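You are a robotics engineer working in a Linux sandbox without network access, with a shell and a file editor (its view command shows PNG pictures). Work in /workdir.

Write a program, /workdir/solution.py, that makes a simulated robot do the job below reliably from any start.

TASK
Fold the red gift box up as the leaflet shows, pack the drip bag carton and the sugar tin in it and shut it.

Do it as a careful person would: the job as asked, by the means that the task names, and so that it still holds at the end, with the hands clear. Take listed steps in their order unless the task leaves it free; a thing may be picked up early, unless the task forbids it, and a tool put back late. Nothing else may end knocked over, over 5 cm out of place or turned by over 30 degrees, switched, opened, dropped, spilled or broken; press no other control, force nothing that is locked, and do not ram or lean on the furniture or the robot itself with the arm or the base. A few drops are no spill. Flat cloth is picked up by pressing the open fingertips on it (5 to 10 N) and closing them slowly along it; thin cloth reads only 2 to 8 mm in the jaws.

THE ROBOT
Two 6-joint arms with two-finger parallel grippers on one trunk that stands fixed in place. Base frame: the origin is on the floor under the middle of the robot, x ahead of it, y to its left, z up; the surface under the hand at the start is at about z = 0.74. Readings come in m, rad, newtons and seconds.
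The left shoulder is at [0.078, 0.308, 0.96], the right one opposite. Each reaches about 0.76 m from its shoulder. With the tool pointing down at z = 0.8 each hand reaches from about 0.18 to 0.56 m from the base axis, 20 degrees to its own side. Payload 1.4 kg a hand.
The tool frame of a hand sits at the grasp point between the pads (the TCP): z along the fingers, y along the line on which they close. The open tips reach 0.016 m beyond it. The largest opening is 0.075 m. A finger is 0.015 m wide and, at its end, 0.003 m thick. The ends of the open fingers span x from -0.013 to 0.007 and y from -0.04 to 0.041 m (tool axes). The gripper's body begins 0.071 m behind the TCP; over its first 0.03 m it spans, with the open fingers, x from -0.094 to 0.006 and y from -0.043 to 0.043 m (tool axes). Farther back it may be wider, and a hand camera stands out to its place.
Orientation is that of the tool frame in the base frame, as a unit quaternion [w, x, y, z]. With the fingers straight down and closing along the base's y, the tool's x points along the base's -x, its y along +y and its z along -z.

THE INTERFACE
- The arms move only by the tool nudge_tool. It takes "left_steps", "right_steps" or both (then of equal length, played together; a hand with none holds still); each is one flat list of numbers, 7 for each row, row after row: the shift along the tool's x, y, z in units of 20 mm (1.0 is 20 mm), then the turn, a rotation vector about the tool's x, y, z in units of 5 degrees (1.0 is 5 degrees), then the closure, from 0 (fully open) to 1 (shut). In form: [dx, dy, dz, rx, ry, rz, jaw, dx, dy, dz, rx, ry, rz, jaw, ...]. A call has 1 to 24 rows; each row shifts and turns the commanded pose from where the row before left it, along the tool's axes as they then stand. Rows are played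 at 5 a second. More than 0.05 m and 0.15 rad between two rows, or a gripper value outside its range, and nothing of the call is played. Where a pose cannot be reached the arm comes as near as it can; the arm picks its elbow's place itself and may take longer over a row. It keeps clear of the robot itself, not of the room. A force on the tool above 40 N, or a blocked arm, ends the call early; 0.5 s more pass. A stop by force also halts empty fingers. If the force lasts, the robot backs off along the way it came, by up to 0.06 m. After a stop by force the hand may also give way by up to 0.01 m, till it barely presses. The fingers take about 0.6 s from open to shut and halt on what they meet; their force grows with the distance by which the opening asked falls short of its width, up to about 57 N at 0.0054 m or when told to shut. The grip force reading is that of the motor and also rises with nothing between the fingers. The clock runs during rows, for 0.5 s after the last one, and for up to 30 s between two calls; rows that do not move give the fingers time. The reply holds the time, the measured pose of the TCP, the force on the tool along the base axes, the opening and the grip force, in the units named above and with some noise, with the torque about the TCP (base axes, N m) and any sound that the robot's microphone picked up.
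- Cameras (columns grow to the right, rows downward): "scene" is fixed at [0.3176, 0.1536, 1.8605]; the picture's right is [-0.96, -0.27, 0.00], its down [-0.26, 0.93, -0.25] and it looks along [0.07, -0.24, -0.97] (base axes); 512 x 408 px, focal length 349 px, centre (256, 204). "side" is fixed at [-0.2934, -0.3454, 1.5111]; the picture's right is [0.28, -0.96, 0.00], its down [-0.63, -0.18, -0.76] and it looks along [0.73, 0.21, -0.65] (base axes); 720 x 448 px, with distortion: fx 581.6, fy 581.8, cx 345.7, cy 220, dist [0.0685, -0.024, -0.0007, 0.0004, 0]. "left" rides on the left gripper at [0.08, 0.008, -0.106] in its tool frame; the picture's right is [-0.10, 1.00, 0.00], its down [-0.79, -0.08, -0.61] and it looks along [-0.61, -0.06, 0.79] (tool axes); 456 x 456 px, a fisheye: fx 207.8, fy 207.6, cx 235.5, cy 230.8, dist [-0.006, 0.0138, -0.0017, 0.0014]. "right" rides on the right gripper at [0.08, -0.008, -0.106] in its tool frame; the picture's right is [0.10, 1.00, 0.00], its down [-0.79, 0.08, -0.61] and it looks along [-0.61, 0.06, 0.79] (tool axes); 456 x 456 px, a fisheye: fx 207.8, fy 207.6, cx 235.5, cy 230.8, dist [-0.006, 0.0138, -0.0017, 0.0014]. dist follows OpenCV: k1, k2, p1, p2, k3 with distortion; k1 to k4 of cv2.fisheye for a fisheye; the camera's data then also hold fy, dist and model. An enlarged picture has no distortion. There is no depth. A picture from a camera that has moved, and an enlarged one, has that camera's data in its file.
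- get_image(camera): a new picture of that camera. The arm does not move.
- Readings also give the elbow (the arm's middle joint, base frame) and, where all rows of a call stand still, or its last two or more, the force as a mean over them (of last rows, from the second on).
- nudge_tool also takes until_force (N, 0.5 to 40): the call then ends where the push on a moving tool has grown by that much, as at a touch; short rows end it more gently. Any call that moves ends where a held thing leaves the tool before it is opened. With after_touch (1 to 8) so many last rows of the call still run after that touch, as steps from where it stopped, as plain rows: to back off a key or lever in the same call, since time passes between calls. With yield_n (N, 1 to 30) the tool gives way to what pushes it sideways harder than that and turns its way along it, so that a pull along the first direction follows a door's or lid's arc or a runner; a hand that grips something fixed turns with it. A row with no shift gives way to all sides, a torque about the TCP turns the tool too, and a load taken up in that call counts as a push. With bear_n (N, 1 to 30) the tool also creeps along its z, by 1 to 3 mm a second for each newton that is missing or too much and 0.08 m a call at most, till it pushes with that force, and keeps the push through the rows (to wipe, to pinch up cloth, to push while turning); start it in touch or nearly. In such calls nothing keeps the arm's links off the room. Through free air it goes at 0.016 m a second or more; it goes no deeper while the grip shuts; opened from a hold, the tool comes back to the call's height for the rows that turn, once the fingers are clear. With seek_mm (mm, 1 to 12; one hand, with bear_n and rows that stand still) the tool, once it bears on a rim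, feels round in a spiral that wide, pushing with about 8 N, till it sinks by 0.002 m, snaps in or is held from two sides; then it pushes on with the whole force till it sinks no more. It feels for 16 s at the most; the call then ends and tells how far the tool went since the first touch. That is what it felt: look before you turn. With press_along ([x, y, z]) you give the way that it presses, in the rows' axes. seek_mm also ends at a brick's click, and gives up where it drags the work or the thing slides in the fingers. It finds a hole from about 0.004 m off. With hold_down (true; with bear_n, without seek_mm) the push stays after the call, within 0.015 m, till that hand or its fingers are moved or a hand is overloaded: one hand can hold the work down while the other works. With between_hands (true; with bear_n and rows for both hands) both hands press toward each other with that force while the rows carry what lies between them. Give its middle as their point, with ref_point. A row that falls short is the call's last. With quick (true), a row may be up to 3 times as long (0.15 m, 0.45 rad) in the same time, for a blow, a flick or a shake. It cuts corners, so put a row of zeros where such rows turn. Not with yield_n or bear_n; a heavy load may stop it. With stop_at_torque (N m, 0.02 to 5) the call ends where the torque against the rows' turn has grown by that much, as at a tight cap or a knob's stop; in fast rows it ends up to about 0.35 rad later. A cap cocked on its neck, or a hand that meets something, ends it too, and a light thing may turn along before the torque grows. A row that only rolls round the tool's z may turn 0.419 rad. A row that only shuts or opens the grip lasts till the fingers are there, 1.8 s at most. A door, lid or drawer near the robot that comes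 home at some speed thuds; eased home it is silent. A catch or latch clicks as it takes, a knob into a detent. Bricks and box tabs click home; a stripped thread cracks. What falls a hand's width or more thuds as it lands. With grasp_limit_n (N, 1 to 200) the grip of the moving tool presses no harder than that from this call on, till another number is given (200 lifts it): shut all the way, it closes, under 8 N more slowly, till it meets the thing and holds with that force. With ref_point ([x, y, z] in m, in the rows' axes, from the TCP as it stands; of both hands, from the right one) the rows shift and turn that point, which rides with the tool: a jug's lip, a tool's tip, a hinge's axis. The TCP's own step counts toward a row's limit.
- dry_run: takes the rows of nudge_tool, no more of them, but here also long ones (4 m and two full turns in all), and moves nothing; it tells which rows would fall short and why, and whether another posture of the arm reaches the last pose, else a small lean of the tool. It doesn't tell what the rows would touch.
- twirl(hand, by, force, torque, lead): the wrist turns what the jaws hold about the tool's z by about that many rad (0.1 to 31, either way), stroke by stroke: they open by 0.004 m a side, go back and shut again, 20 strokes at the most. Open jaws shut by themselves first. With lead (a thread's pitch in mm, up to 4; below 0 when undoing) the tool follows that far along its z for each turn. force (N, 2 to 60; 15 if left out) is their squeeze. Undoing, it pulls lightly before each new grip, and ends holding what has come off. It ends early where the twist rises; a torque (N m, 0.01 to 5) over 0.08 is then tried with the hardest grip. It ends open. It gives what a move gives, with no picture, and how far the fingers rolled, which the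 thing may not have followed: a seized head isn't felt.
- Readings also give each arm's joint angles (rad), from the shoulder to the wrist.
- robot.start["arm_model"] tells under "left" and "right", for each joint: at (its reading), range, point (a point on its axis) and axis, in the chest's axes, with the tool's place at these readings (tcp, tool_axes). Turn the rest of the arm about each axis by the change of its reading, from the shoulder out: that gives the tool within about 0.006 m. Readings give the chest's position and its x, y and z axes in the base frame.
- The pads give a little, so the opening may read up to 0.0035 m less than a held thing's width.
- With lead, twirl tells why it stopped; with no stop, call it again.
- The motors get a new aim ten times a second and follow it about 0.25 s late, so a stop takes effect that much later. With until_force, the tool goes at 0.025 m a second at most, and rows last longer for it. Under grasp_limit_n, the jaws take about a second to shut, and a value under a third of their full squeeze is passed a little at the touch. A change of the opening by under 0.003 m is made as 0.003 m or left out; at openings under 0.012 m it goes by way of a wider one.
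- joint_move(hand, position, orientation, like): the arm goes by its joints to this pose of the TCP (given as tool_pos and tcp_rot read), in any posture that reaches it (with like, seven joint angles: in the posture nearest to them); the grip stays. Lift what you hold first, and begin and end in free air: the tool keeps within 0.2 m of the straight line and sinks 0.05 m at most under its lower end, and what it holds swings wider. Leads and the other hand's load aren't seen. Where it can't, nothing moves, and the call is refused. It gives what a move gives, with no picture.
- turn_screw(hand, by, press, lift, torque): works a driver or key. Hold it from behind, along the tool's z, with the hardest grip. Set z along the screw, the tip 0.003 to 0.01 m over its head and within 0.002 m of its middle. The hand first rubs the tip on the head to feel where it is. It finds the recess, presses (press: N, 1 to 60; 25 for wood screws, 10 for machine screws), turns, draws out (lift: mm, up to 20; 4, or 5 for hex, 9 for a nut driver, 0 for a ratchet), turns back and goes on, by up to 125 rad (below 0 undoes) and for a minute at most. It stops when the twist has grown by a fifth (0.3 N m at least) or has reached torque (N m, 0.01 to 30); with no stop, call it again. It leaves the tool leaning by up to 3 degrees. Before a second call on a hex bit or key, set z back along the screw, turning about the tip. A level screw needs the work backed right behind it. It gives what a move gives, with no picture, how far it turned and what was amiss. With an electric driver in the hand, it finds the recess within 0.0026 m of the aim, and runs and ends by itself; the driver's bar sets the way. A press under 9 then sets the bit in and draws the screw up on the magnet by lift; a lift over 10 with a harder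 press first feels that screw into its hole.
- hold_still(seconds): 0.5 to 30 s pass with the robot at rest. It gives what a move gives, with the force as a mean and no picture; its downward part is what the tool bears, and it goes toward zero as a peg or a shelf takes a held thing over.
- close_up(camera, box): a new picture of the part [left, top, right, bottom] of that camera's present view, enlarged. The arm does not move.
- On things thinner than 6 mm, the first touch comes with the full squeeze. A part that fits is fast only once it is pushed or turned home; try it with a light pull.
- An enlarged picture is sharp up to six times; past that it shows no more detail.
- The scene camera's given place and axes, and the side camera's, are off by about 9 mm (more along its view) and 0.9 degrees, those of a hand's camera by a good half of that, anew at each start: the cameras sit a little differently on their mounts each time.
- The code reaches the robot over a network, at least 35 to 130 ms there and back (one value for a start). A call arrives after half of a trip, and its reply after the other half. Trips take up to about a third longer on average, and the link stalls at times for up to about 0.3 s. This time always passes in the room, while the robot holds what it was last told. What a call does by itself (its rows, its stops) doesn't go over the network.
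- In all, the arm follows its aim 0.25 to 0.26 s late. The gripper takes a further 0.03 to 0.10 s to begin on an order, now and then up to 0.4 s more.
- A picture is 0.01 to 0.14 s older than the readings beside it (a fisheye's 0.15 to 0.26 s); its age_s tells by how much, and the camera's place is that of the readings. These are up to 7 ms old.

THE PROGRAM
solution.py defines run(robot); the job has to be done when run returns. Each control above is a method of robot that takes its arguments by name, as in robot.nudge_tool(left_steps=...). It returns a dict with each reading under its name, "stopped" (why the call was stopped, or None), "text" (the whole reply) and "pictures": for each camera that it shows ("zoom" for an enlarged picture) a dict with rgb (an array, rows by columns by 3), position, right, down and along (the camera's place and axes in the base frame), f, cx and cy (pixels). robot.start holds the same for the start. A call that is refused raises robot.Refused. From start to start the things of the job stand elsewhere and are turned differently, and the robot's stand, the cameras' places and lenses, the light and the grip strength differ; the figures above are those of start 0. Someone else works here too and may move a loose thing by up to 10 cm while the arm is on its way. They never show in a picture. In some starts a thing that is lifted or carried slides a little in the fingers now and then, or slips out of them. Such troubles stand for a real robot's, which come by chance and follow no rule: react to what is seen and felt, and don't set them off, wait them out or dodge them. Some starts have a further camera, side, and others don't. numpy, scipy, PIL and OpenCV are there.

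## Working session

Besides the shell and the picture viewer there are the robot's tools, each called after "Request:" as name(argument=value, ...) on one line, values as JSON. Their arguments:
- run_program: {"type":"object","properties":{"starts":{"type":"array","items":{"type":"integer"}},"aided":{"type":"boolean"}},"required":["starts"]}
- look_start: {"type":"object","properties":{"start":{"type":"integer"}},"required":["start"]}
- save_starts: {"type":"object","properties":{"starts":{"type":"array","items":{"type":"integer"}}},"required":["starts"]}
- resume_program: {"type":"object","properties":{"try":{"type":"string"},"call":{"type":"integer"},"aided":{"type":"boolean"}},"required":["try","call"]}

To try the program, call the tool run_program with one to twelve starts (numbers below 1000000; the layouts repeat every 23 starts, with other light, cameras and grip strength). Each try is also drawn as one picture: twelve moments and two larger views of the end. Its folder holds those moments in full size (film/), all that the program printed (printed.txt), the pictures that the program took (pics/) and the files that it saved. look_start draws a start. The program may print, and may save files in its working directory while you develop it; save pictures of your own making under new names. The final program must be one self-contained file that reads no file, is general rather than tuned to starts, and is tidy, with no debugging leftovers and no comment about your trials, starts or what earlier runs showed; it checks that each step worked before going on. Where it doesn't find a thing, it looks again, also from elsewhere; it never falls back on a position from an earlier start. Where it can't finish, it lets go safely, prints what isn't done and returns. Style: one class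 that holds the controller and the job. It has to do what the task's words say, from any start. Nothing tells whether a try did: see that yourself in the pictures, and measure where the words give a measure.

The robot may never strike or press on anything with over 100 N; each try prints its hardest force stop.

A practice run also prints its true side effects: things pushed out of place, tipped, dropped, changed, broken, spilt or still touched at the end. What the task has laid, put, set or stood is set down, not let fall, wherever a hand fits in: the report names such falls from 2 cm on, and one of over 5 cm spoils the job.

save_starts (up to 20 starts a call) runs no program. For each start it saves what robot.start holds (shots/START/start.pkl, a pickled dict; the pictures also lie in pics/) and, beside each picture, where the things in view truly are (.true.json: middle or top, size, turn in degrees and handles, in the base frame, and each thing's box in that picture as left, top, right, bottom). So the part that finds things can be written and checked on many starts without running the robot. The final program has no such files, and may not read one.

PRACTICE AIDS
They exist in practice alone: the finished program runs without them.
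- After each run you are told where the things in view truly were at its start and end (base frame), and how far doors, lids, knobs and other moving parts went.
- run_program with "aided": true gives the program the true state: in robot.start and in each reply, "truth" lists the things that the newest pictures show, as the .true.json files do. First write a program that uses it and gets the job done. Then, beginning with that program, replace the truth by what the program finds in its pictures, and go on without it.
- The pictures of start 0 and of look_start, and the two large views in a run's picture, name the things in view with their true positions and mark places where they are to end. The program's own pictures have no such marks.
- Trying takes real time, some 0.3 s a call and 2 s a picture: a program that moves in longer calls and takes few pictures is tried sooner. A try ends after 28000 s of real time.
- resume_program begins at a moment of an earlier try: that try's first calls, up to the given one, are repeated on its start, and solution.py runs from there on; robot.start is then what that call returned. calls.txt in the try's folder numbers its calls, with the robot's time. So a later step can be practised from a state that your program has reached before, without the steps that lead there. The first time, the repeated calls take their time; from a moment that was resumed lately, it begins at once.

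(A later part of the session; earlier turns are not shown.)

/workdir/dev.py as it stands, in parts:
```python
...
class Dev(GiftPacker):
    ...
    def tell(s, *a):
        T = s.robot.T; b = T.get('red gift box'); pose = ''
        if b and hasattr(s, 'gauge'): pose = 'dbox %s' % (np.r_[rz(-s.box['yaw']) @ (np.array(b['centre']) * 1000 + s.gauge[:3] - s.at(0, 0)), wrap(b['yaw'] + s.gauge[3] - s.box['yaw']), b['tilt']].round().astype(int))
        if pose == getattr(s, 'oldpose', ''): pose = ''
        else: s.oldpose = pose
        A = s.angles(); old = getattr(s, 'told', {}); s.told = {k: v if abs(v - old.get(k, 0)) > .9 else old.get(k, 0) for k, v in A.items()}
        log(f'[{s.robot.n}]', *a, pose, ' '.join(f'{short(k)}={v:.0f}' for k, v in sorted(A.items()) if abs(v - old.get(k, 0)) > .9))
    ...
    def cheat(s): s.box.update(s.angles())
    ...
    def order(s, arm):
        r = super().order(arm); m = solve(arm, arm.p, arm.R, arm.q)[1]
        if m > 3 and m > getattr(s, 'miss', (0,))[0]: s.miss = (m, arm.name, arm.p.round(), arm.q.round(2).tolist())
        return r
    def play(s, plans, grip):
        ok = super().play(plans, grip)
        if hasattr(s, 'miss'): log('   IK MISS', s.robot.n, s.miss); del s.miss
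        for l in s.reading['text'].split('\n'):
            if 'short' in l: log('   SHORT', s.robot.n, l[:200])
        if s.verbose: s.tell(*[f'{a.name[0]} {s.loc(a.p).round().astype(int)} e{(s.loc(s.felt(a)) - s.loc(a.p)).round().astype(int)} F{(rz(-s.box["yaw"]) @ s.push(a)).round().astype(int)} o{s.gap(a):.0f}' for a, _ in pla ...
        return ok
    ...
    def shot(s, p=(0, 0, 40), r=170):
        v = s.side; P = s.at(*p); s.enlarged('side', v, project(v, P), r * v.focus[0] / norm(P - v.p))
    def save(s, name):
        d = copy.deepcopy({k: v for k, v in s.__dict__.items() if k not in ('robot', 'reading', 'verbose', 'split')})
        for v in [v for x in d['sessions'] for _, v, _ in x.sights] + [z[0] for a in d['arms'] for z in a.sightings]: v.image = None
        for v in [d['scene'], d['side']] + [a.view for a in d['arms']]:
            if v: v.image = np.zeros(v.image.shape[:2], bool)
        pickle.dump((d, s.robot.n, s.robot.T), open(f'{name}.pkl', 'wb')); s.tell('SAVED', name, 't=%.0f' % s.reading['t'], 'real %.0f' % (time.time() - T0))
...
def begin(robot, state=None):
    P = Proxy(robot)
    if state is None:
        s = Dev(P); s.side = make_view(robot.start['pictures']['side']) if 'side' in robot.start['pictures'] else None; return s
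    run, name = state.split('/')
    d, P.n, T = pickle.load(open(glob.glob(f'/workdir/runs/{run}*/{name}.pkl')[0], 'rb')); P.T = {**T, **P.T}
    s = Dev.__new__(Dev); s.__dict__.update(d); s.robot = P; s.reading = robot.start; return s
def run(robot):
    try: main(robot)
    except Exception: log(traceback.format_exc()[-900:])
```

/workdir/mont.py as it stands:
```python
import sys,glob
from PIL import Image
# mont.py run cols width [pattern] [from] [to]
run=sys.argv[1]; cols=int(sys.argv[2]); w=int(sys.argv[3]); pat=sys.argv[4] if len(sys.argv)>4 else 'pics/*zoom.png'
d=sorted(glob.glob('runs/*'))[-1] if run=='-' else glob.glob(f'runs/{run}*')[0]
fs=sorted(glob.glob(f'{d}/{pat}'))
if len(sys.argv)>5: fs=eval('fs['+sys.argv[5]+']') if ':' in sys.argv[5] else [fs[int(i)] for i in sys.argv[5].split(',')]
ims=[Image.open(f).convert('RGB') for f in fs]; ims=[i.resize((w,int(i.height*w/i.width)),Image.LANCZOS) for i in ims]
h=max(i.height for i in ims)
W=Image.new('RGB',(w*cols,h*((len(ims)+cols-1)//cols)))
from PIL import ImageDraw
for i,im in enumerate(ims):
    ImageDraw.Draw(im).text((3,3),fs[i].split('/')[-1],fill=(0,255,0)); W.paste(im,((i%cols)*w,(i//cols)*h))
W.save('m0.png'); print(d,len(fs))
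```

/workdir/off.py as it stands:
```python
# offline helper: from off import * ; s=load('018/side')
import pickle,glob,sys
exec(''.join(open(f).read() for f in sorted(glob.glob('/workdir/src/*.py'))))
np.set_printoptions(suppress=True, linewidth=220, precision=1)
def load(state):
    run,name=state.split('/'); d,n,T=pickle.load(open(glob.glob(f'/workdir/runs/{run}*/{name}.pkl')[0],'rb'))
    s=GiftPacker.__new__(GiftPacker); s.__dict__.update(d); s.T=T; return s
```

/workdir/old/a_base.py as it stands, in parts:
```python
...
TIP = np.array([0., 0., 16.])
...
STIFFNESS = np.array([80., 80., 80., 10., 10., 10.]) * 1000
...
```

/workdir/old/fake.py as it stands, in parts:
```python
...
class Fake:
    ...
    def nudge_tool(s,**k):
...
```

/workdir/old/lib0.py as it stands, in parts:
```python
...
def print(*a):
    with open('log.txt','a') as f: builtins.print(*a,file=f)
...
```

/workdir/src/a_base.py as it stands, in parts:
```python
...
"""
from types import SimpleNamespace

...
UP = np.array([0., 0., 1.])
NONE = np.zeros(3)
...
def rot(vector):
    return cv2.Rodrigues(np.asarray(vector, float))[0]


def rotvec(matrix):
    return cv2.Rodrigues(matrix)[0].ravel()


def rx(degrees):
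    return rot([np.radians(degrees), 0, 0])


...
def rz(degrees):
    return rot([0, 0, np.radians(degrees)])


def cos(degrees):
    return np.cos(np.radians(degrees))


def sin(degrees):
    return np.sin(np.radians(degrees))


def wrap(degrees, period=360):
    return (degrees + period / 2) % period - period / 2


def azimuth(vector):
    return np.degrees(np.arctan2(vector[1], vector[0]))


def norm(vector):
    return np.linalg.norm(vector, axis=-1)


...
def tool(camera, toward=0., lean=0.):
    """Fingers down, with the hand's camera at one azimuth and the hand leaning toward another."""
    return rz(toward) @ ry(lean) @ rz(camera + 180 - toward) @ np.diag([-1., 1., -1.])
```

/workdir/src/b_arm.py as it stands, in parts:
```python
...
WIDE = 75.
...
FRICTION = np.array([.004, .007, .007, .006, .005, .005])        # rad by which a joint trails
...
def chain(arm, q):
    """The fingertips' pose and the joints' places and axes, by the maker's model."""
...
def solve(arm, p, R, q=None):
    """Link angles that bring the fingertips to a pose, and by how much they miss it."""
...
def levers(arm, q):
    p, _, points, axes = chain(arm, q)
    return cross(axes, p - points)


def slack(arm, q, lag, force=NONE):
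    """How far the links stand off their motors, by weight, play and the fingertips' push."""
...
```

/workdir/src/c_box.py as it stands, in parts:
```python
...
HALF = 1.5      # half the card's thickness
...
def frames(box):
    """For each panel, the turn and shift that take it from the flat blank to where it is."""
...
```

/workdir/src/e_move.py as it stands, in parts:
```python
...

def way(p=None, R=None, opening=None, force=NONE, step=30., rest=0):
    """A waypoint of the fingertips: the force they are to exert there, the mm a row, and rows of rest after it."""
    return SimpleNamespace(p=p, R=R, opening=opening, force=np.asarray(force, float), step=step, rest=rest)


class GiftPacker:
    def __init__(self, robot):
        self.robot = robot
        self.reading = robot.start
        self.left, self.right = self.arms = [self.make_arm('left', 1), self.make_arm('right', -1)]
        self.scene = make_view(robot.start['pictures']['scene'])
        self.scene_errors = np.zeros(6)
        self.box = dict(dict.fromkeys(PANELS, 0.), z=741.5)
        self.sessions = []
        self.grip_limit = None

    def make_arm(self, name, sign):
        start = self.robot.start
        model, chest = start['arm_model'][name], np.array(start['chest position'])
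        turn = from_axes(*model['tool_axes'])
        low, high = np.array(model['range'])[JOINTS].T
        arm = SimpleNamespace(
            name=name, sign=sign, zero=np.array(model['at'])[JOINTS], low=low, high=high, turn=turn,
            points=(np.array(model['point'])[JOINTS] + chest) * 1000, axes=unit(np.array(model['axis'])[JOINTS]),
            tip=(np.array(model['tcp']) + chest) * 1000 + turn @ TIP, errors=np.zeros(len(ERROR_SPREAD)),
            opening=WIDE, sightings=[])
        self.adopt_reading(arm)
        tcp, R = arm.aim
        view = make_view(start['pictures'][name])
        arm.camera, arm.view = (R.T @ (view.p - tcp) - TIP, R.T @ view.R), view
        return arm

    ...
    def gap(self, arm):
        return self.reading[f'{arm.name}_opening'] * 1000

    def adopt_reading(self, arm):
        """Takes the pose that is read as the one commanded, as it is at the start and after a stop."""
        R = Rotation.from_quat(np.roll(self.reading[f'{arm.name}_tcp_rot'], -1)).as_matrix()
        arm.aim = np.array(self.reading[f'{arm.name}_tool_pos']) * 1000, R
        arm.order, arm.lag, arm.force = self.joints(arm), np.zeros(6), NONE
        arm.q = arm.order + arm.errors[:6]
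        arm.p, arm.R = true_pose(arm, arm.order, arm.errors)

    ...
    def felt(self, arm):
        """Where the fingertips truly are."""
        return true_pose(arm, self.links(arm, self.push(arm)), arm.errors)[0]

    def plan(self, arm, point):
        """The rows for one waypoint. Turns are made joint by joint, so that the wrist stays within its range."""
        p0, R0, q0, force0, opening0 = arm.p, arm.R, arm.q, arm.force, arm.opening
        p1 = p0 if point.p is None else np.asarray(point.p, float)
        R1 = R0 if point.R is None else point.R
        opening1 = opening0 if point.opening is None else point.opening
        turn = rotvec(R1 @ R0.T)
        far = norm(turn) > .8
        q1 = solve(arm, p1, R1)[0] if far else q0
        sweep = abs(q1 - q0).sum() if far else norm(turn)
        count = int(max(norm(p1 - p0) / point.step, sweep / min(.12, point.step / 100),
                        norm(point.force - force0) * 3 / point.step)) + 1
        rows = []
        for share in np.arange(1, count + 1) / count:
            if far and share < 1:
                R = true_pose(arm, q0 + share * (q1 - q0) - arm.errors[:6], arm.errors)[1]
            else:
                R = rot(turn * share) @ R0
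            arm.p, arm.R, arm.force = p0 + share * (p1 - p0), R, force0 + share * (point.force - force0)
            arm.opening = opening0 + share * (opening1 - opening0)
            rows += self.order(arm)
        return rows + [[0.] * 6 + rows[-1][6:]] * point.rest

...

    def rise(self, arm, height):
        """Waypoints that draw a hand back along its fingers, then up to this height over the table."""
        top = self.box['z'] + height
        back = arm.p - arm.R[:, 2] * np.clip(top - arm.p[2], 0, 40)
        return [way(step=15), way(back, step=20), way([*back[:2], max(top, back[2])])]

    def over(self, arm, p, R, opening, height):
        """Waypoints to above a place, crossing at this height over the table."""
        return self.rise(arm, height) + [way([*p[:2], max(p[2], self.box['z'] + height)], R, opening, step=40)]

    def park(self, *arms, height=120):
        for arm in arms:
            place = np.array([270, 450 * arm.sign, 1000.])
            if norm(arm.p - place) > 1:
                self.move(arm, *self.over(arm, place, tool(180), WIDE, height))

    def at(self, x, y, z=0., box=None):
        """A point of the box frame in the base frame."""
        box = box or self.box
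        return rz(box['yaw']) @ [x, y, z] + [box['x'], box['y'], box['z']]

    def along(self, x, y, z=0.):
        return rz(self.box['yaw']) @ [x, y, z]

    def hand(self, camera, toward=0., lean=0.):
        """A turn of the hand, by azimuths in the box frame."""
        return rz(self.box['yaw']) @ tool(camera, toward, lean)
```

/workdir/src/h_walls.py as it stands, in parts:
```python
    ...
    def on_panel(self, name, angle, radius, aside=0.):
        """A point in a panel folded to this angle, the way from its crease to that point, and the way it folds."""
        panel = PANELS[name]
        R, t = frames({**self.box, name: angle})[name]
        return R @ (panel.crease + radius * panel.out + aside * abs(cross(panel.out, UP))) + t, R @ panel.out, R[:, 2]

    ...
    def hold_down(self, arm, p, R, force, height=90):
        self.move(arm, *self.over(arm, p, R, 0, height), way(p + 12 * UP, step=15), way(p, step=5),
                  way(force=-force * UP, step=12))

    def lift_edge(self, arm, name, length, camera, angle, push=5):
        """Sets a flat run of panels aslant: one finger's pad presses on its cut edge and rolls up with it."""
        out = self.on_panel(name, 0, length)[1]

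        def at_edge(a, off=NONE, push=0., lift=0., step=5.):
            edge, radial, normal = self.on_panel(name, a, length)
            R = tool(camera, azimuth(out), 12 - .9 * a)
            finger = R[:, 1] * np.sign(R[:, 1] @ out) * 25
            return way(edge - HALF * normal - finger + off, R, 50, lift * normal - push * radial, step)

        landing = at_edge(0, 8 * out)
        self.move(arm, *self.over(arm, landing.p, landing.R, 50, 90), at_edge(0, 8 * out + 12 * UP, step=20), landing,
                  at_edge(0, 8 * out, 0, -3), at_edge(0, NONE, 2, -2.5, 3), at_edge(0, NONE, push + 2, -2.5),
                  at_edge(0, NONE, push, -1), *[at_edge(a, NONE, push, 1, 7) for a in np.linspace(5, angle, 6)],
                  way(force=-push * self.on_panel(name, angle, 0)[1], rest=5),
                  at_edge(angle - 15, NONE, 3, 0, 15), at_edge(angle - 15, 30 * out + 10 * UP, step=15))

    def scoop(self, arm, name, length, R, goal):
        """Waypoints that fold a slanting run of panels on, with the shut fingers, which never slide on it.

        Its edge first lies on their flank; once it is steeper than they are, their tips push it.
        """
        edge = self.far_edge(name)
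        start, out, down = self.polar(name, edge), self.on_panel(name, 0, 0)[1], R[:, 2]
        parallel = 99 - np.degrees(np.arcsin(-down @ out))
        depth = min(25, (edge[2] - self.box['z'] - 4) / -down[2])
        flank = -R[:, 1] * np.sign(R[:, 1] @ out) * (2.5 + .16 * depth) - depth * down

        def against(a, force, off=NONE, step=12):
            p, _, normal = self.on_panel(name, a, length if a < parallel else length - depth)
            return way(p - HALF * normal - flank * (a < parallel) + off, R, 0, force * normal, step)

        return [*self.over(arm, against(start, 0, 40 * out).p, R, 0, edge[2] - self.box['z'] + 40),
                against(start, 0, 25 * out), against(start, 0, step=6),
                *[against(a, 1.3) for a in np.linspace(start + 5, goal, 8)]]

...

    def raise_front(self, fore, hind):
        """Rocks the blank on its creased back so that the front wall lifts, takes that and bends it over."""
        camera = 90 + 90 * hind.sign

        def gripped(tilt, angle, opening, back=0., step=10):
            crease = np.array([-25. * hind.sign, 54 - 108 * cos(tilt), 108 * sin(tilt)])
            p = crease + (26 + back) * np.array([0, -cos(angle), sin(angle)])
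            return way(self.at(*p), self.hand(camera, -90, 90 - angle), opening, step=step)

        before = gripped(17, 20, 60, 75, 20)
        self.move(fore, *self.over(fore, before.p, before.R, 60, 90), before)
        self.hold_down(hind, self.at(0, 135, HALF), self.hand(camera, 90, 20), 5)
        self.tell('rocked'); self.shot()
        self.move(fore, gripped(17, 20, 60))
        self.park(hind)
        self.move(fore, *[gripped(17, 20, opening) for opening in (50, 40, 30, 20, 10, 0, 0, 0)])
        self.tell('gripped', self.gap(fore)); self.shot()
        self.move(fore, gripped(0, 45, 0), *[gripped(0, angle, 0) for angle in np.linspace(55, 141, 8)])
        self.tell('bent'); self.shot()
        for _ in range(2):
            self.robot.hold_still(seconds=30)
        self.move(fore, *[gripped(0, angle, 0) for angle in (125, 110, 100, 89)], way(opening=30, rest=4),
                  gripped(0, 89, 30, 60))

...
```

```bash
cd /workdir
python - <<'E'
s=open('src/e_move.py').read()
a=s.index("        return rows + [[0.] * 6 + rows[-1][6:]] * point.rest"); b=s.index("    def rise(self")
s=s[:a]+'''        return aims + aims[-1:] * point.rest

    def order(self, arm):
        """Aims for the arm's new target, which is set off by what its force and the joints' friction will take."""
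        q = solve(arm, arm.p, arm.R, arm.q)[0]
        arm.lag, arm.q = np.clip(arm.lag + 2 * (q - arm.q), -FRICTION, FRICTION), q
        motors = q - arm.errors[:6] - slack(arm, q, arm.lag, arm.force)
        arm.order = np.clip(motors + arm.lag + levers(arm, q) @ arm.force / STIFFNESS, arm.low, arm.high)
        tip, R = chain(arm, arm.order)[:2]
        before, arm.aim = arm.aim, (tip - R @ TIP, R, arm.opening)
        return between(before, arm.aim)

    def rows(self, arm, aims):
        rows = []
        for aim in aims:
            (p0, R0, _), (p1, R1, opening), arm.sent = arm.sent, aim, aim
            rows += [*(p1 - p0) @ R0 / 20, *np.degrees(rotvec(R0.T @ R1)) / 5, np.clip(1 - opening / WIDE, 0, 1)]
        return [float(value) for value in rows]

    def play(self, tracks, **options):
        """Plays the aims of one hand or both. A stop resets both arms' commands; these are then set anew."""
        length = max(len(aims) for _, aims in tracks)
        tracks, first = [(arm, aims + aims[-1:] * (length - len(aims))) for arm, aims in tracks], 0
        while first < length:
            self.reading = self.robot.nudge_tool(
                **{f'{arm.name}_steps': self.rows(arm, aims[first:first + 24]) for arm, aims in tracks}, **options)
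            why = self.reading['stopped']
            if not why:
                first += 24
            elif 'left the tool' in why:
                row = re.search(r'row (\\d+)', why)
                first = min(first + (int(row[1]) if row else 24), length)
                wanted = {**{arm.name: arm.aim for arm in self.arms}, **{arm.name: aims[first - 1] for arm, aims in tracks}}
                self.play([(arm, between(self.command_reading(arm), wanted[arm.name], 6)) for arm in self.arms])
            else:
                for arm in self.arms:
                    self.adopt_reading(arm)
                raise Setback(why)

    def move(self, arm, *points, **options):
        self.play([(arm, [aim for point in points for aim in self.plan(arm, point)])], **options)

    def move_both(self, *pairs):
        """Moves the hands in step through pairs of waypoints, the left hand's first."""
        tracks = [(arm, []) for arm in self.arms]
        for pair in pairs:
            legs = [self.plan(arm, point) for arm, point in zip(self.arms, pair)]
            for (_, aims), leg in zip(tracks, legs):
                aims += leg + leg[-1:] * (max(map(len, legs)) - len(leg))
        self.play(tracks)

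    def wait(self, seconds):
        for done in np.arange(0, seconds, 30):
            self.reading = self.robot.hold_still(seconds=float(min(30, seconds - done)))

'''+s[b:]
s=s.replace('"""The rows for one waypoint.','"""The aims for one waypoint.').replace("        rows = []\n        for share","        aims = []\n        for share").replace("rows += self.order(arm)","aims += self.order(arm)")
a=s.index("    def adopt_reading"); b=s.index("        arm.order, arm.lag, arm.force = self.joints")
s=s[:a]+'''    def read_pose(self, arm):
        R = Rotation.from_quat(np.roll(self.reading[f'{arm.name}_tcp_rot'], -1)).as_matrix()
        return np.array(self.reading[f'{arm.name}_tool_pos']) * 1000, R

    def command_reading(self, arm):
        """Commands the pose that is read, so that the pose from which the next rows count is known."""
        try:
            self.robot.joint_move(hand=arm.name, position=list(self.reading[f'{arm.name}_tool_pos']),
                                  orientation=list(self.reading[f'{arm.name}_tcp_rot']),
                                  like=list(self.reading[f'{arm.name}_joint angles']))
        except self.robot.Refused as refusal:
            print(f'{arm.name} hand: {refusal}')
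        arm.sent = (*self.read_pose(arm), arm.opening)
        return arm.sent

    def adopt_reading(self, arm):
        arm.aim = self.command_reading(arm)
'''+s[b:]
s=s.replace("tcp, R = arm.aim\n","tcp, R = self.read_pose(arm)\n").replace("        self.grip_limit = None\n","")
s=s.replace('''def way(p=None''','''class Setback(Exception):
    """A step has failed and may be tried again."""


def between(start, end, least=1):
    """Aims (place, turn, opening) that lead from one to another in steps that a row can take."""
    shift, turn = end[0] - start[0], rotvec(start[1].T @ end[1])
    count = max(least, int(max(norm(shift) / 48, norm(turn) / .145)) + 1)
    return [(start[0] + share * shift, start[1] @ rot(share * turn), end[2]) for share in np.arange(1, count + 1) / count]


def way(p=None''')
open('src/e_move.py','w').write(s)
s=open('src/a_base.py').read().replace("from types import","import re\nfrom types import"); open('src/a_base.py','w').write(s)
s=open('dev.py').read()
s=s.replace("def play(s, plans, grip):\n        ok = super().play(plans, grip)","def play(s, plans, **kw):\n        ok = super().play(plans, **kw)")
s=s.replace("s.miss = (m, arm.name, arm.p.round(), arm.q.round(2).tolist())","s.miss = (int(m), arm.name, arm.p.round().tolist(), arm.q.round(2).tolist())")
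s=s.replace("s.reading = robot.start; return s\ndef run","s.reading = robot.start\n    for a in s.arms:\n        if len(a.aim) == 2: a.aim = a.sent = (*a.aim, a.opening)\n    return s\ndef run")
open('dev.py','w').write(s)

s=open('src/h_walls.py').read()
a=s.index("    def lift_edge"); b=s.index("    def scoop")
s=s[:a]+'''    def lift_edge(self, arm, name, length, camera, angle, push):
        """Sets a flat run of panels aslant: one finger's pad presses on its cut edge and rolls up with it."""
        out = self.on_panel(name, 0, length)[1]

        def at_edge(a, off=NONE, push=0., lift=0., step=5.):
            edge, radial, normal = self.on_panel(name, a, length)
            R = tool(camera, azimuth(out), max(12 - a, -15))
            finger = R[:, 1] * np.sign(R[:, 1] @ out) * 25
            return way(edge - HALF * normal - finger + off, R, 50, lift * normal - push * radial, step)

        landing = at_edge(0, 8 * out)
        self.move(arm, *self.over(arm, landing.p, landing.R, 50, 90), at_edge(0, 8 * out + 12 * UP, step=20))
        self.move(arm, landing, way(rest=2), at_edge(0, 8 * out, 0, -3), at_edge(0, NONE, 2, -2.5, 3),
                  at_edge(0, NONE, max(push, 7), -2.5))
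        self.move(arm, at_edge(0, NONE, push, -1), way(force=-push * out, rest=2),
                  *[at_edge(a, NONE, push, .5, 1.8) for a in np.linspace(5, angle, 6)])
        self.wait(10)
        self.move(arm, at_edge(angle - 12, NONE, 3, 0, 10), at_edge(angle - 12, 30 * out + 25 * UP, step=15))

'''+s[b:]
a=s.index("    def raise_front")
s=s[:a]+'''    def pinch(self, arm):
        """Shuts the fingers slowly on a panel."""
        self.move(arm, *[way(opening=opening) for opening in np.linspace(arm.opening, 0, 8)], way(rest=3))
        if self.gap(arm) > 4.5:
            raise Setback('the fingers did not shut on one panel')

    def raise_front(self, fore, hind):
        """Rocks the blank on its creased back so that the front wall lifts, takes that and bends it over."""
        camera = 90 + 90 * hind.sign

        def gripped(tilt, angle, opening, back=0., step=10):
            crease = np.array([-20. * hind.sign, 54 - 108 * cos(tilt), 108 * sin(tilt)])
            p = crease + (26 + back) * np.array([0, -cos(angle), sin(angle)])
            R = rz(self.box['yaw']) @ rx(90 - angle) @ tool(camera, camera, 28)
            return way(self.at(*p), R, opening, step=step)

        before = gripped(17, 22, 60, 75, 20)
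        self.move(fore, *self.over(fore, before.p, before.R, 60, 90), before)
        self.hold_down(hind, self.at(0, 150, HALF), self.hand(camera, 90, 20), 5)
        self.tell('rocked'); self.shot()
        self.move(fore, gripped(17, 22, 60))
        self.park(hind)
        self.pinch(fore)
        self.tell('gripped', self.gap(fore), self.reading[fore.name+'_grip_force']); self.shot()
        self.move(fore, gripped(0, 45, 0), *[gripped(0, angle, 0) for angle in np.linspace(55, 141, 8)])
        self.tell('bent'); self.shot()
        self.wait(60)
        self.move(fore, *[gripped(0, angle, 0) for angle in (125, 110, 100, 89)], way(opening=30, rest=4),
                  gripped(0, 89, 30, 60))

    def raise_back(self, fore, hind, goal):
        """Takes the tuck flap, draws the back wall up by it, turns the box to its place and bends the wall over."""
        camera = 90 + 90 * hind.sign

        def gripped(box, opening=0, pull=0., back=0., step=12):
            R, t = frames(box)['tuck']
            slope = box['back'] + box['lid'] + box['tuck']
            return way(R @ [0, 240 + back, 0] + t, rz(box['yaw']) @ tool(camera, 90, min(90 - slope, 68)), opening,
                       pull * R[:, 1], step)

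        self.hold_down(fore, self.at(0, 15, HALF), self.hand(camera, -90, 32), 20)
        taken = dict(self.box, back=self.box['back'] + max(0, 36 - frames(self.box)['tuck'][0][2, 1] * 127) / 3.2)
        before = gripped(taken, 60, back=60, step=20)
        self.move(hind, *self.over(hind, before.p, before.R, 60, 130), before, gripped(taken, 60))
        self.pinch(hind)
        self.tell('gripped', self.gap(hind)); self.shot((0,60,100),220)
        self.verbose=True; self.split=12
        self.move(hind, *[gripped(dict(self.box, back=a, lid=4, tuck=-5), pull=3) for a in np.linspace(25, 95, 6)],
                  gripped(dict(self.box, back=95, lid=8, tuck=0)))
        self.park(fore)
        self.tell('up'); self.shot((0,60,100),220)
        turn = wrap(goal['yaw'] - self.box['yaw'])
        self.move(hind, *[gripped(dict(self.box, back=95 + 10 * share, lid=8, tuck=0, yaw=self.box['yaw'] + share * turn,
                                       **{key: self.box[key] + share * (goal[key] - self.box[key]) for key in 'xy'}))
                          for share in np.linspace(0, 1, 5)[1:]])
        self.box.update(goal)
        self.tell('turned'); self.shot((0,0,100),220)
        self.move(hind, *[gripped(dict(self.box, back=a, lid=6, tuck=-2)) for a in np.linspace(110, 141, 4)])
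        self.tell('bent'); self.shot((0,0,100),220)
        self.verbose=False; self.split=False
        self.wait(60)
        upright = dict(self.box, back=88, lid=0, tuck=0)
        self.move(hind, *[gripped(dict(upright, back=a, lid=(a - 88) / 9)) for a in (125, 110, 100, 88)],
                  way(opening=30, rest=4), gripped(upright, 30, back=50))
'''
open('src/h_walls.py','w').write(s)
E
./mk - <<'E'
def main(robot):
    s=begin(robot,'018/side')
    L,F=s.left,s.right; y=s.box['yaw']
    s.wait(.5)
    for a in s.arms: s.adopt_reading(a)
    s.verbose=True
    s.hold_down(F,s.at(0,15,HALF),s.hand(180,-90,35),20)
    s.lift_edge(L,'back',215.6,y+180,38,6); s.tell('lifted'); s.cheat(); s.verbose=False
    s.save('lifted')
    if s.box['lid']+s.box['back']<4: return
    s.raise_front(F,L); s.tell('front'); s.cheat(); s.shot()
    s.wait(.5); s.save('front')
E
```

```text
(no output)
```

Request:
resume_program(try="018_start1", call=113, aided=true)

```text
start 1: the program ran to its end; ended at 284 s after 13 calls; force stops 0; side effects: gift box is still touched; picture: runs/035_start1/film.png
truly, at the start (base frame, m): red gift box middle [0.446, -0.007, 0.747], turned -59.0 degrees; drip bag carton middle [0.507, 0.315, 0.754], turned -146.0 degrees; red gift box inside top [0.45, -0.005, 0.748], turned -59.0 degrees; sugar tin middle [0.461, -0.354, 0.754], turned -160.0 degrees; red gift box left inner wall middle [0.348, 0.154, 0.747], turned to 0.0 degrees (shut 90.0, open 0.0); red gift box left wall top middle [0.365, 0.127, 0.747], turned to 0.0 degrees (shut 90.0, open 0.0)
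truly, at the end (base frame, m): red gift box middle [0.432, -0.045, 0.747], turned -5.0 degrees; drip bag carton middle [0.507, 0.315, 0.754], turned -146.0 degrees; red gift box inside top [0.433, -0.041, 0.748], turned -5.0 degrees; sugar tin middle [0.461, -0.354, 0.754], turned -160.0 degrees; red gift box back wall middle [0.439, 0.039, 0.747], turned to -0.0 degrees (shut 90.0, open 0.0); red gift box front wall middle [0.426, -0.128, 0.747], turned to 0.0 degrees (shut 90.0, open 0.0); red gift box left outer wall middle [0.31, -0.035, 0.747], turned to 0.0 degrees (shut 90.0, open 0.0); red gift box tuck flap middle [0.452, 0.198, 0.748], turned to 0.7 degrees (shut 90.0, open 0.0); red gift box right outer wall middle [0.555, -0.055, 0.747], turned to 0.0 degrees (shut 90.0, open 0.0); red gift box left back ear middle [0.326, 0.046, 0.747], turned to 0.1 degrees (shut 90.0, open 0.0); red gift box right back ear middle [0.552, 0.028, 0.747], turned to 0.1 degrees (shut 90.0, open 0.0); red gift box left front ear middle [0.312, -0.117, 0.747], turned to 0.0 degrees (shut 90.0, open 0.0); red gift box right front ear middle [0.539, -0.136, 0.747], turned to 0.0 degrees (shut 90.0, open 0.0); red gift box left wall top middle [0.277, -0.032, 0.747], turned to -0.0 degrees (shut 90.0, open 0.0); red gift box lid middle [0.446, 0.12, 0.747], turned to 0.4 degrees (shut 90.0, open 0.0); red gift box right wall top middle [0.588, -0.057, 0.747], turned to 0.0 degrees (shut 90.0, open 0.0)
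truly, parts that move: red gift box left inner wall turns from 90 (shut) to 0 (open) degrees: 0 at the start, 0 to 0 on the way, 0 at the end; red gift box left wall top turns from 90 (shut) to 0 (open) degrees: 0 at the start, 0 to 0 on the way, -0 at the end; red gift box tuck flap turns from 90 (shut) to 0 (open) degrees: 0 at the start, 0 to 4.9 on the way, 0.7 at the end; red gift box left lid wing turns from 90 (shut) to 0 (open) degrees: 0 at the start, 0 to 0 on the way, 0 at the end; red gift box left front ear turns from 90 (shut) to 0 (open) degrees: 0 at the start, 0 to 0 on the way, 0 at the end; red gift box front wall turns from 90 (shut) to 0 (open) degrees: -0 at the start, -0 to -0 on the way, 0 at the end; red gift box back wall turns from 90 (shut) to 0 (open) degrees: -0 at the start, -0 to 10.6 on the way, -0 at the end; red gift box left outer wall turns from 90 (shut) to 0 (open) degrees: 0 at the start, 0 to 0 on the way, 0 at the end
```

```bash
cd /workdir && ./L; python mont.py - 4 330 'pics/*zoom.png' 1:
```

```text
[118] r [0 15 2] e[-3 2 -2] F[1 0 -19] o0 dbox [0 1 0 0 0] 
[119] l [0 253 16] e[-1 -1 -1] F[0 0 0] o50 
[120] l [0 245 4] e[-1 -2 0] F[0 -6 -2] o50 
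[124] l [0 201 125] e[3 -36 -12] F[0 0 0] o50 dbox [0 0 0 0 0] 
[126] l [0 254 112] e[-2 4 -1] F[0 0 1] o50 
[126] lifted 
[126] SAVED lifted t=284 real 61 Traceback (most recent call last):
  File "/workdir/mont.py", line 9, in <module>
    h=max(i.height for i in ims)
ValueError: max() iterable argument is empty
```

View /workdir/m0.png

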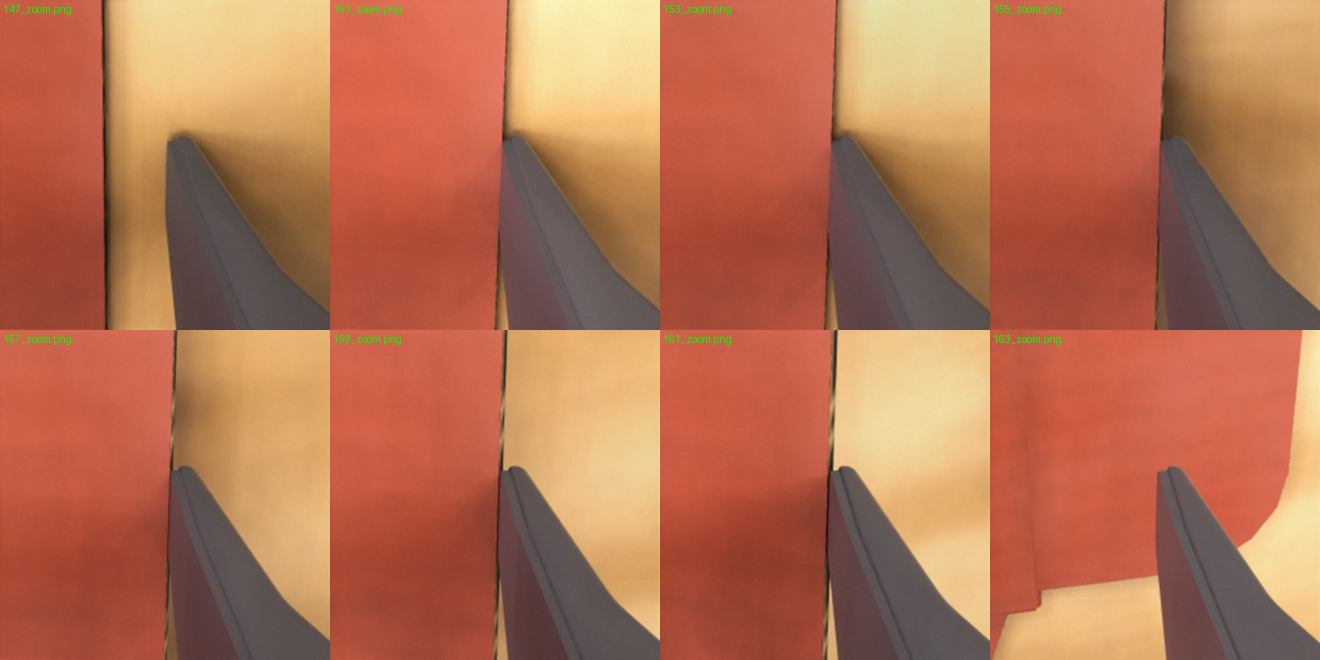

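```bash
cd /workdir && python - <<'E'
s=open('src/h_walls.py').read()
a=s.index("        self.move(arm, at_edge(0, NONE, push, -1), way(force"); b=s.index("    def scoop")
s=s[:a]+'''        self.move(arm, at_edge(0, NONE, push, -1))
        give = (arm.p - self.felt(arm)) @ out
        for a in np.arange(4, angle + 1, 4):
            self.move(arm, at_edge(a, NONE, push, .5, 2.5))
            if (arm.p - self.felt(arm)) @ self.on_panel(name, a, 0)[1] > give + 5:
                break
        self.wait(10)
        self.move(arm, at_edge(a, NONE, 3, 0, 10), at_edge(a, 30 * out, step=15))

'''+s[b:]
s=s.replace("way(force=-force * UP, step=12))","way(force=self.along(*force), step=12))")
s=s.replace("self.hand(camera, 90, 20), 5)","self.hand(camera, 90, 20), (0, 0, -5))").replace("self.hand(camera, -90, 32), 20)","self.hand(camera, -90, 32), (0, 0, -20))")
open('src/h_walls.py','w').write(s)
E
./mk - <<'E'
def main(robot):
    s=begin(robot,'018/side')
    L,F=s.left,s.right; y=s.box['yaw']
    s.wait(.5)
    for a in s.arms: s.adopt_reading(a)
    s.verbose=True
    s.hold_down(F,s.at(0,15,HALF),s.hand(180,-90,35),(0,3,-24))
    s.lift_edge(L,'back',215.6,y+180,40,9.5); s.tell('lifted'); s.cheat(); s.verbose=False
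    s.save('lifted')
    if s.box['lid']+s.box['back']<4: return
    s.raise_front(F,L); s.tell('front'); s.cheat(); s.shot()
    s.wait(.5); s.save('front')
E
```

```text
(no output)
```

Request:
resume_program(try="018_start1", call=113, aided=true)

```text
start 1: the program ran to its end; ended at 374 s after 33 calls; force stops 0; side effects: none; picture: runs/036_start1/film.png
truly, at the start (base frame, m): red gift box middle [0.446, -0.007, 0.747], turned -59.0 degrees; drip bag carton middle [0.507, 0.315, 0.754], turned -146.0 degrees; red gift box inside top [0.45, -0.005, 0.748], turned -59.0 degrees; sugar tin middle [0.461, -0.354, 0.754], turned -160.0 degrees; red gift box left inner wall middle [0.348, 0.154, 0.747], turned to 0.0 degrees (shut 90.0, open 0.0); red gift box left wall top middle [0.365, 0.127, 0.747], turned to 0.0 degrees (shut 90.0, open 0.0)
truly, at the end (base frame, m): red gift box middle [0.435, -0.043, 0.747], turned -5.0 degrees; drip bag carton middle [0.507, 0.315, 0.754], turned -146.0 degrees; red gift box inside top [0.436, -0.039, 0.748], turned -5.0 degrees; sugar tin middle [0.461, -0.354, 0.754], turned -160.0 degrees; red gift box front wall middle [0.431, -0.101, 0.776], turned to 81.7 degrees (shut 90.0, open 0.0); red gift box left front ear middle [0.317, -0.093, 0.774], turned to -1.2 degrees (shut 90.0, open 0.0); red gift box left outer wall middle [0.313, -0.034, 0.747], turned to 0.2 degrees (shut 90.0, open 0.0); red gift box right front ear middle [0.544, -0.111, 0.774], turned to -1.2 degrees (shut 90.0, open 0.0); red gift box left wall top middle [0.28, -0.031, 0.747], turned to -0.0 degrees (shut 90.0, open 0.0); red gift box back wall middle [0.442, 0.04, 0.747], turned to -0.0 degrees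 (shut 90.0, open 0.0); red gift box left back ear middle [0.328, 0.047, 0.747], turned to 0.4 degrees (shut 90.0, open 0.0); red gift box right outer wall middle [0.558, -0.053, 0.747], turned to 0.1 degrees (shut 90.0, open 0.0); red gift box left inner wall middle [0.248, -0.029, 0.747], turned to 0.0 degrees (shut 90.0, open 0.0); red gift box right wall top middle [0.591, -0.056, 0.747], turned to 0.0 degrees (shut 90.0, open 0.0); red gift box right back ear middle [0.555, 0.03, 0.747], turned to 0.1 degrees (shut 90.0, open 0.0); red gift box lid middle [0.448, 0.121, 0.756], turned to 10.8 degrees (shut 90.0, open 0.0)
truly, parts that move: red gift box left inner wall turns from 90 (shut) to 0 (open) degrees: 0 at the start, 0 to 0 on the way, 0 at the end; red gift box left wall top turns from 90 (shut) to 0 (open) degrees: 0 at the start, 0 to 0 on the way, -0 at the end; red gift box tuck flap turns from 90 (shut) to 0 (open) degrees: 0 at the start, 0 to 7.4 on the way, 0.3 at the end; red gift box left lid wing turns from 90 (shut) to 0 (open) degrees: 0 at the start, 0 to 0 on the way, 0 at the end; red gift box left front ear turns from 90 (shut) to 0 (open) degrees: 0 at the start, -3.3 to 0 on the way, -1.2 at the end; red gift box front wall turns from 90 (shut) to 0 (open) degrees: -0 at the start, -0 to 137.1 on the way, 81.7 at the end; red gift box back wall turns from 90 (shut) to 0 (open) degrees: -0 at the start, -0.1 to 8.7 on the way, -0 at the end; red gift box left outer wall turns from 90 (shut) to 0 (open) degrees: 0 at the start, -0.1 to 0.4 on the way, 0.2 at the end
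```

```bash
cd /workdir && ./L; python mont.py - 4 330 'pics/*zoom.png' 1:
```

```text
[118] r [0 15 2] e[-3 3 -2] F[1 2 -23] o0 dbox [0 1 0 0 0] 
[119] l [0 253 16] e[-2 -1 -1] F[0 0 0] o50 
[120] l [0 245 4] e[-1 -3 1] F[0 -9 -2] o50 
[121] l [0 245 4] e[-1 -2 0] F[0 -9 -1] o50 
[122] l [0 244 17] e[0 -2 2] F[0 -9 0] o50 dbox [0 0 0 0 0] back=2 lid=3
[123] l [0 243 30] e[-1 -2 2] F[0 -9 -2] o51 back=4 lid=6 tuck=2
[124] l [0 240 43] e[-1 -3 1] F[0 -9 -2] o50 back=5 lid=9 tuck=3
[125] l [0 237 56] e[-1 -4 2] F[0 -9 -3] o50 back=7 lid=12 tuck=5
[126] l [0 232 69] e[-1 -3 -1] F[0 -9 -2] o51 back=8 lid=14 tuck=7
[127] l [0 227 81] e[-2 -3 -5] F[0 -8 -2] o51 lid=17
[128] l [0 221 93] e[-1 -6 -3] F[1 -8 -3] o50 lid=25
[129] l [0 213 107] e[1 -54 -12] F[0 -1 -2] o50 back=-0 lid=7 tuck=0
[131] l [0 243 107] e[2 4 -2] F[0 0 1] o50 
[131] lifted 
[131] SAVED lifted t=280 real 60 
[133] rocked dbox [0 1 14 0 7] 
[137] gripped 2.3 38.1 dbox [0 8 20 0 12] back=3 front=10
[140] bent dbox [2 4 1 0 2] back=2 front=137 LFE=-2 lid=11 RFE=-2
[144] front dbox [3 2 0 0 0] back=-0 front=82
[146] SAVED front t=374 real 189 
runs/036_start1 4
```

```bash
cd /workdir
./mk - <<'E'
def main(robot):
    s=begin(robot,'018/side')
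    L,F=s.left,s.right; y=s.box['yaw']
    s.wait(.5)
    for a in s.arms: s.adopt_reading(a)
    s.hold_down(F,s.at(0,100,HALF),s.hand(180,-90,40),(0,3,-24))
    s.verbose=True
    s.lift_edge(L,'lid',156.6,y+180,28,9); s.tell('lifted'); s.cheat(); s.verbose=False
    s.save('lifted')
    if s.box['lid']+s.box['back']<4: return
    s.shot=lambda *a:0
    s.raise_front(F,L); s.tell('front'); s.cheat(); del s.shot
    s.wait(.5); s.save('front')
    s.raise_back(F,L,dict(x=440,y=0,yaw=-90)); s.tell('back'); s.cheat(); s.shot((0,0,100),220)
    s.wait(.5); s.save('back')
E
```

```text
(no output)
```

Request:
resume_program(try="018_start1", call=113, aided=true)

```text
start 1: the program ran to its end; ended at 485 s after 59 calls; force stops 0; side effects: none; picture: runs/037_start1/film.png
truly, at the start (base frame, m): red gift box middle [0.446, -0.007, 0.747], turned -59.0 degrees; drip bag carton middle [0.507, 0.315, 0.754], turned -146.0 degrees; red gift box inside top [0.45, -0.005, 0.748], turned -59.0 degrees; sugar tin middle [0.461, -0.354, 0.754], turned -160.0 degrees; red gift box left inner wall middle [0.348, 0.154, 0.747], turned to 0.0 degrees (shut 90.0, open 0.0); red gift box left wall top middle [0.365, 0.127, 0.747], turned to 0.0 degrees (shut 90.0, open 0.0)
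truly, at the end (base frame, m): red gift box middle [0.519, 0.018, 0.752], turned -87.0 degrees; drip bag carton middle [0.475, 0.248, 0.754], turned -150.0 degrees; red gift box inside top [0.523, 0.018, 0.753], turned -87.0 degrees; sugar tin middle [0.461, -0.354, 0.754], turned -160.0 degrees; red gift box tuck flap middle [0.6, 0.018, 0.936], turned to -6.3 degrees (shut 90.0, open 0.0); red gift box lid middle [0.592, 0.019, 0.858], turned to 10.8 degrees (shut 90.0, open 0.0); red gift box right lid wing middle [0.598, -0.084, 0.856], turned to 0.1 degrees (shut 90.0, open 0.0); red gift box left lid wing middle [0.585, 0.122, 0.861], turned to 1.1 degrees (shut 90.0, open 0.0); red gift box front wall middle [0.46, 0.014, 0.783], turned to 76.8 degrees (shut 90.0, open 0.0); red gift box back wall middle [0.581, 0.021, 0.778], turned to 78.2 degrees (shut 90.0, open 0.0); red gift box right front ear middle [0.466, -0.1, 0.779], turned to -1.1 degrees (shut 90.0, open 0.0); red gift box left front ear middle [0.453, 0.127, 0.785], turned to -1.2 degrees (shut 90.0, open 0.0); red gift box right back ear middle [0.587, -0.093, 0.773], turned to -1.4 degrees (shut 90.0, open 0.0); red gift box left back ear middle [0.574, 0.134, 0.779], turned to -1.2 degrees (shut 90.0, open 0.0); red gift box right outer wall middle [0.526, -0.105, 0.75], turned to 1.4 degrees (shut 90.0, open 0.0); red gift box left outer wall middle [0.512, 0.14, 0.756], turned to 2.4 degrees (shut 90.0, open 0.0)
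truly, parts that move: red gift box left inner wall turns from 90 (shut) to 0 (open) degrees: 0 at the start, 0 to 0 on the way, -0 at the end; red gift box left wall top turns from 90 (shut) to 0 (open) degrees: 0 at the start, 0 to 0 on the way, -0 at the end; red gift box tuck flap turns from 90 (shut) to 0 (open) degrees: 0 at the start, -18.2 to 7.3 on the way, -6.3 at the end; red gift box left lid wing turns from 90 (shut) to 0 (open) degrees: 0 at the start, 0 to 1.1 on the way, 1.1 at the end; red gift box left front ear turns from 90 (shut) to 0 (open) degrees: 0 at the start, -2.9 to 0 on the way, -1.2 at the end; red gift box front wall turns from 90 (shut) to 0 (open) degrees: -0 at the start, -0 to 136.9 on the way, 76.8 at the end; red gift box back wall turns from 90 (shut) to 0 (open) degrees: -0 at the start, -0.3 to 135.3 on the way, 78.2 at the end; red gift box lid turns from 90 (shut) to 0 (open) degrees: 0 at the start, 0 to 23.6 on the way, 10.8 at the end
```

```bash
cd /workdir && ./L; python mont.py - 3 400 'pics/*zoom.png' 1:
```

```text
[119] l [0 253 16] e[0 -3 -2] F[0 0 1] o50 dbox [0 0 0 0 0] 
[120] l [0 245 4] e[-1 -3 1] F[0 -8 -3] o51 dbox [0 1 0 0 0] 
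[121] l [0 245 4] e[-1 -2 0] F[0 -8 -1] o51 dbox [0 0 0 0 0] 
[122] l [0 245 13] e[-1 -2 1] F[0 -9 0] o51 lid=4
[123] l [0 243 22] e[-1 -2 0] F[0 -9 -1] o51 lid=7 tuck=2
[124] l [0 241 31] e[-1 -2 0] F[0 -8 -1] o51 lid=10 tuck=4
[125] l [0 239 40] e[-1 -3 1] F[0 -8 -3] o51 lid=14 tuck=6
[126] l [0 236 49] e[-1 -1 -4] F[0 -8 -1] o51 lid=16
[127] l [0 232 57] e[-1 -1 -5] F[0 -8 -1] o51 lid=19
[128] l [0 228 66] e[-1 1 -5] F[0 -8 -2] o51 lid=24
[130] l [0 258 66] e[1 0 -2] F[0 0 0] o50 lid=7 tuck=0
[130] lifted 
[130] SAVED lifted t=276 real 50 
[132] rocked dbox [0 1 13 0 7] 
[135] gripped 2.3 54.3 dbox [0 8 19 0 12] back=3 front=10
[137] bent dbox [2 2 2 0 2] back=2 front=137 LFE=-2 lid=10 RFE=-2
[140] front dbox [3 0 0 0 0] back=-0 front=82
[141] SAVED front t=369 real 164 
 IK MISS 145 (115, 'left', [453.0, 246.0, 878.0], [-0.24, 1.29, 0.64, 1.49, 0.5, -0.72])
[146] gripped 2.1 dbox [3 -1 0 1 0] back=3 front=78 LW=1 lid=13 tuck=6
[148] l [0 219 85] e[2 3 -9] F[-1 2 2] o2 dbox [3 0 0 1 0] back=14 lid=15 tuck=-4
[149] l [0 194 122] e[2 7 -10] F[0 1 4] o2 back=25 lid=19
[150] l [0 160 153] e[2 11 -7] F[0 0 4] o2 dbox [3 1 0 1 0] back=39
[151] l [0 120 174] e[1 11 -6] F[0 0 4] o2 dbox [3 2 0 1 0] back=53 front=77
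 IK MISS 152 (52, 'left', [434.0, 29.0, 933.0], [0.52, 1.14, 0.22, 1.49, 1.4, 0.44])
[152] l [0 76 185] e[20 -13 2] F[4 -1 3] o2 dbox [14 -3 0 -2 0] back=79 lid=14 tuck=-14
 IK MISS 153 (65, 'left', [430.0, -16.0, 933.0], [0.67, 1.16, 0.22, 1.49, 1.61, 0.58])
[153] l [0 31 184] e[20 0 -2] F[1 -3 0] o2 dbox [16 -4 0 -2 0] back=87 lid=15 tuck=-15
 IK MISS 154 (82, 'left', [429.0, -27.0, 931.0], [0.73, 1.18, 0.22, 1.49, 1.74, 0.65])
[154] l [0 20 183] e[21 -5 -2] F[0 -1 -4] o2 back=92 lid=16 tuck=-18
[155] r [-122 -415 252] e[2 0 2] F[0 0 -2] o74 dbox [17 -5 0 0 0] 
[155] up 
 IK MISS 157 (79, 'left', [431.0, -26.0, 930.0], [0.74, 1.18, 0.22, 1.49, 1.76, 0.57])
[157] l [7 24 181] e[18 -12 1] F[0 0 -4] o2 dbox [13 -14 0 -16 0] back=85 lid=20 tuck=-6
 IK MISS 158 (64, 'left', [436.0, -23.0, 929.0], [0.78, 1.19, 0.22, 1.49, 1.83, 0.23])
[158] l [7 27 179] e[25 -17 1] F[-2 1 -2] o2 dbox [18 11 3 -35 2] back=91 RO=2 tuck=-3
 IK MISS 159 (64, 'left', [434.0, -13.0, 925.0], [0.84, 1.14, 0.31, 1.49, 1.89, -0.38])
[159] l [4 35 177] e[26 -25 13] F[-1 1 -2] o2 dbox [25 46 23 -54 10] back=99 tuck=-4
[160] l [-2 47 174] e[13 -13 16] F[-1 2 -2] o2 dbox [36 91 37 -74 15] back=109 RBE=-1 tuck=-9
[160] turned dbox [-41 31 37 11 15] 
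[162] l [0 -21 170] e[11 13 15] F[-1 -1 -2] o2 dbox [-42 27 37 12 15] back=112 lid=18 tuck=-10
[163] l [0 -50 154] e[11 8 11] F[-1 -1 -2] o2 dbox [-44 15 33 15 13] back=121 RBE=-3
[164] l [0 -76 132] e[9 6 11] F[-1 -1 -2] o2 dbox [-45 7 29 18 11] back=128
[165] l [0 -98 107] e[7 5 8] F[-1 -2 -1] o2 dbox [-46 0 21 20 9] back=135 tuck=-9
[165] bent 
 IK MISS 170 (96, 'left', [502.0, 0.0, 984.0], [0.65, 0.97, 0.47, 1.32, 1.54, -0.93])
[170] back dbox [-16 74 4 3 2] back=85 LBE=-1 LO=2 lid=11 RBE=-1 tuck=-6
[172] SAVED back t=485 real 314 dbox [-16 74 5 3 3] back=78
runs/037_start1 5
```

View /workdir/m0.png

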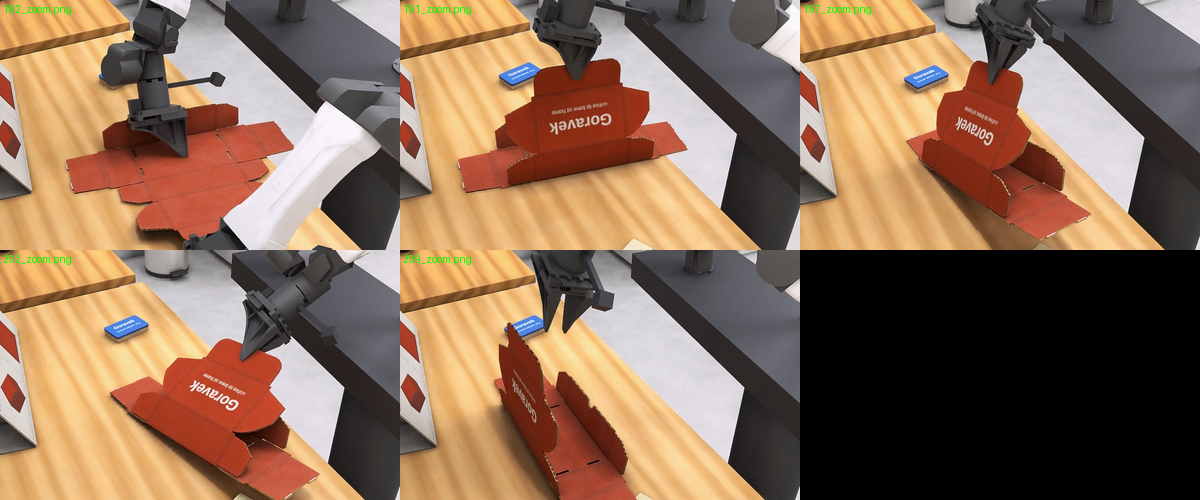

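```bash
cd /workdir && cat > t.py <<'E'
from off import *
s=load('018/side'); a=s.right; a.errors[:]=0
print('lean range toward own base; rows z, cols distance', list(range(250,651,50)))
for z in (745,790,830,870,910,950,1000):
    row=[]
    for d in range(250,651,50):
        p=a.points[0]+rz(30)@[d,0,0]; p[2]=z
        ok=[l for l in range(-60,91,5) if solve(a,p,tool(210,210,l))[1]<1]
        row.append(f'{min(ok)}..{max(ok)}' if ok else '-')
    print(z,*[f'{r:>8}' for r in row])
E
python t.py
```

```text
lean range toward own base; rows z, cols distance [250, 300, 350, 400, 450, 500, 550, 600, 650]
745  -45..40  -35..55  -25..60  -15..65   -5..70    5..75   15..80   25..85   40..90
790  -40..40  -35..55  -25..65  -15..70   -5..75    5..75   15..85   30..90   40..90
830  -35..50  -30..55  -20..70  -10..75    0..75   10..80   20..85   30..90   40..90
870  -30..55  -25..60  -15..75   -5..80    0..80   10..85   20..90   30..90   40..90
910  -20..65  -15..70  -10..80    0..85    5..85   15..90   25..90   35..90   45..90
950  -15..75  -10..75   -5..85    5..90   10..90   20..90   30..90   40..90   50..90
1000    0..85    0..85    5..90   10..90   15..90   25..90   35..90   45..90   55..90
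```

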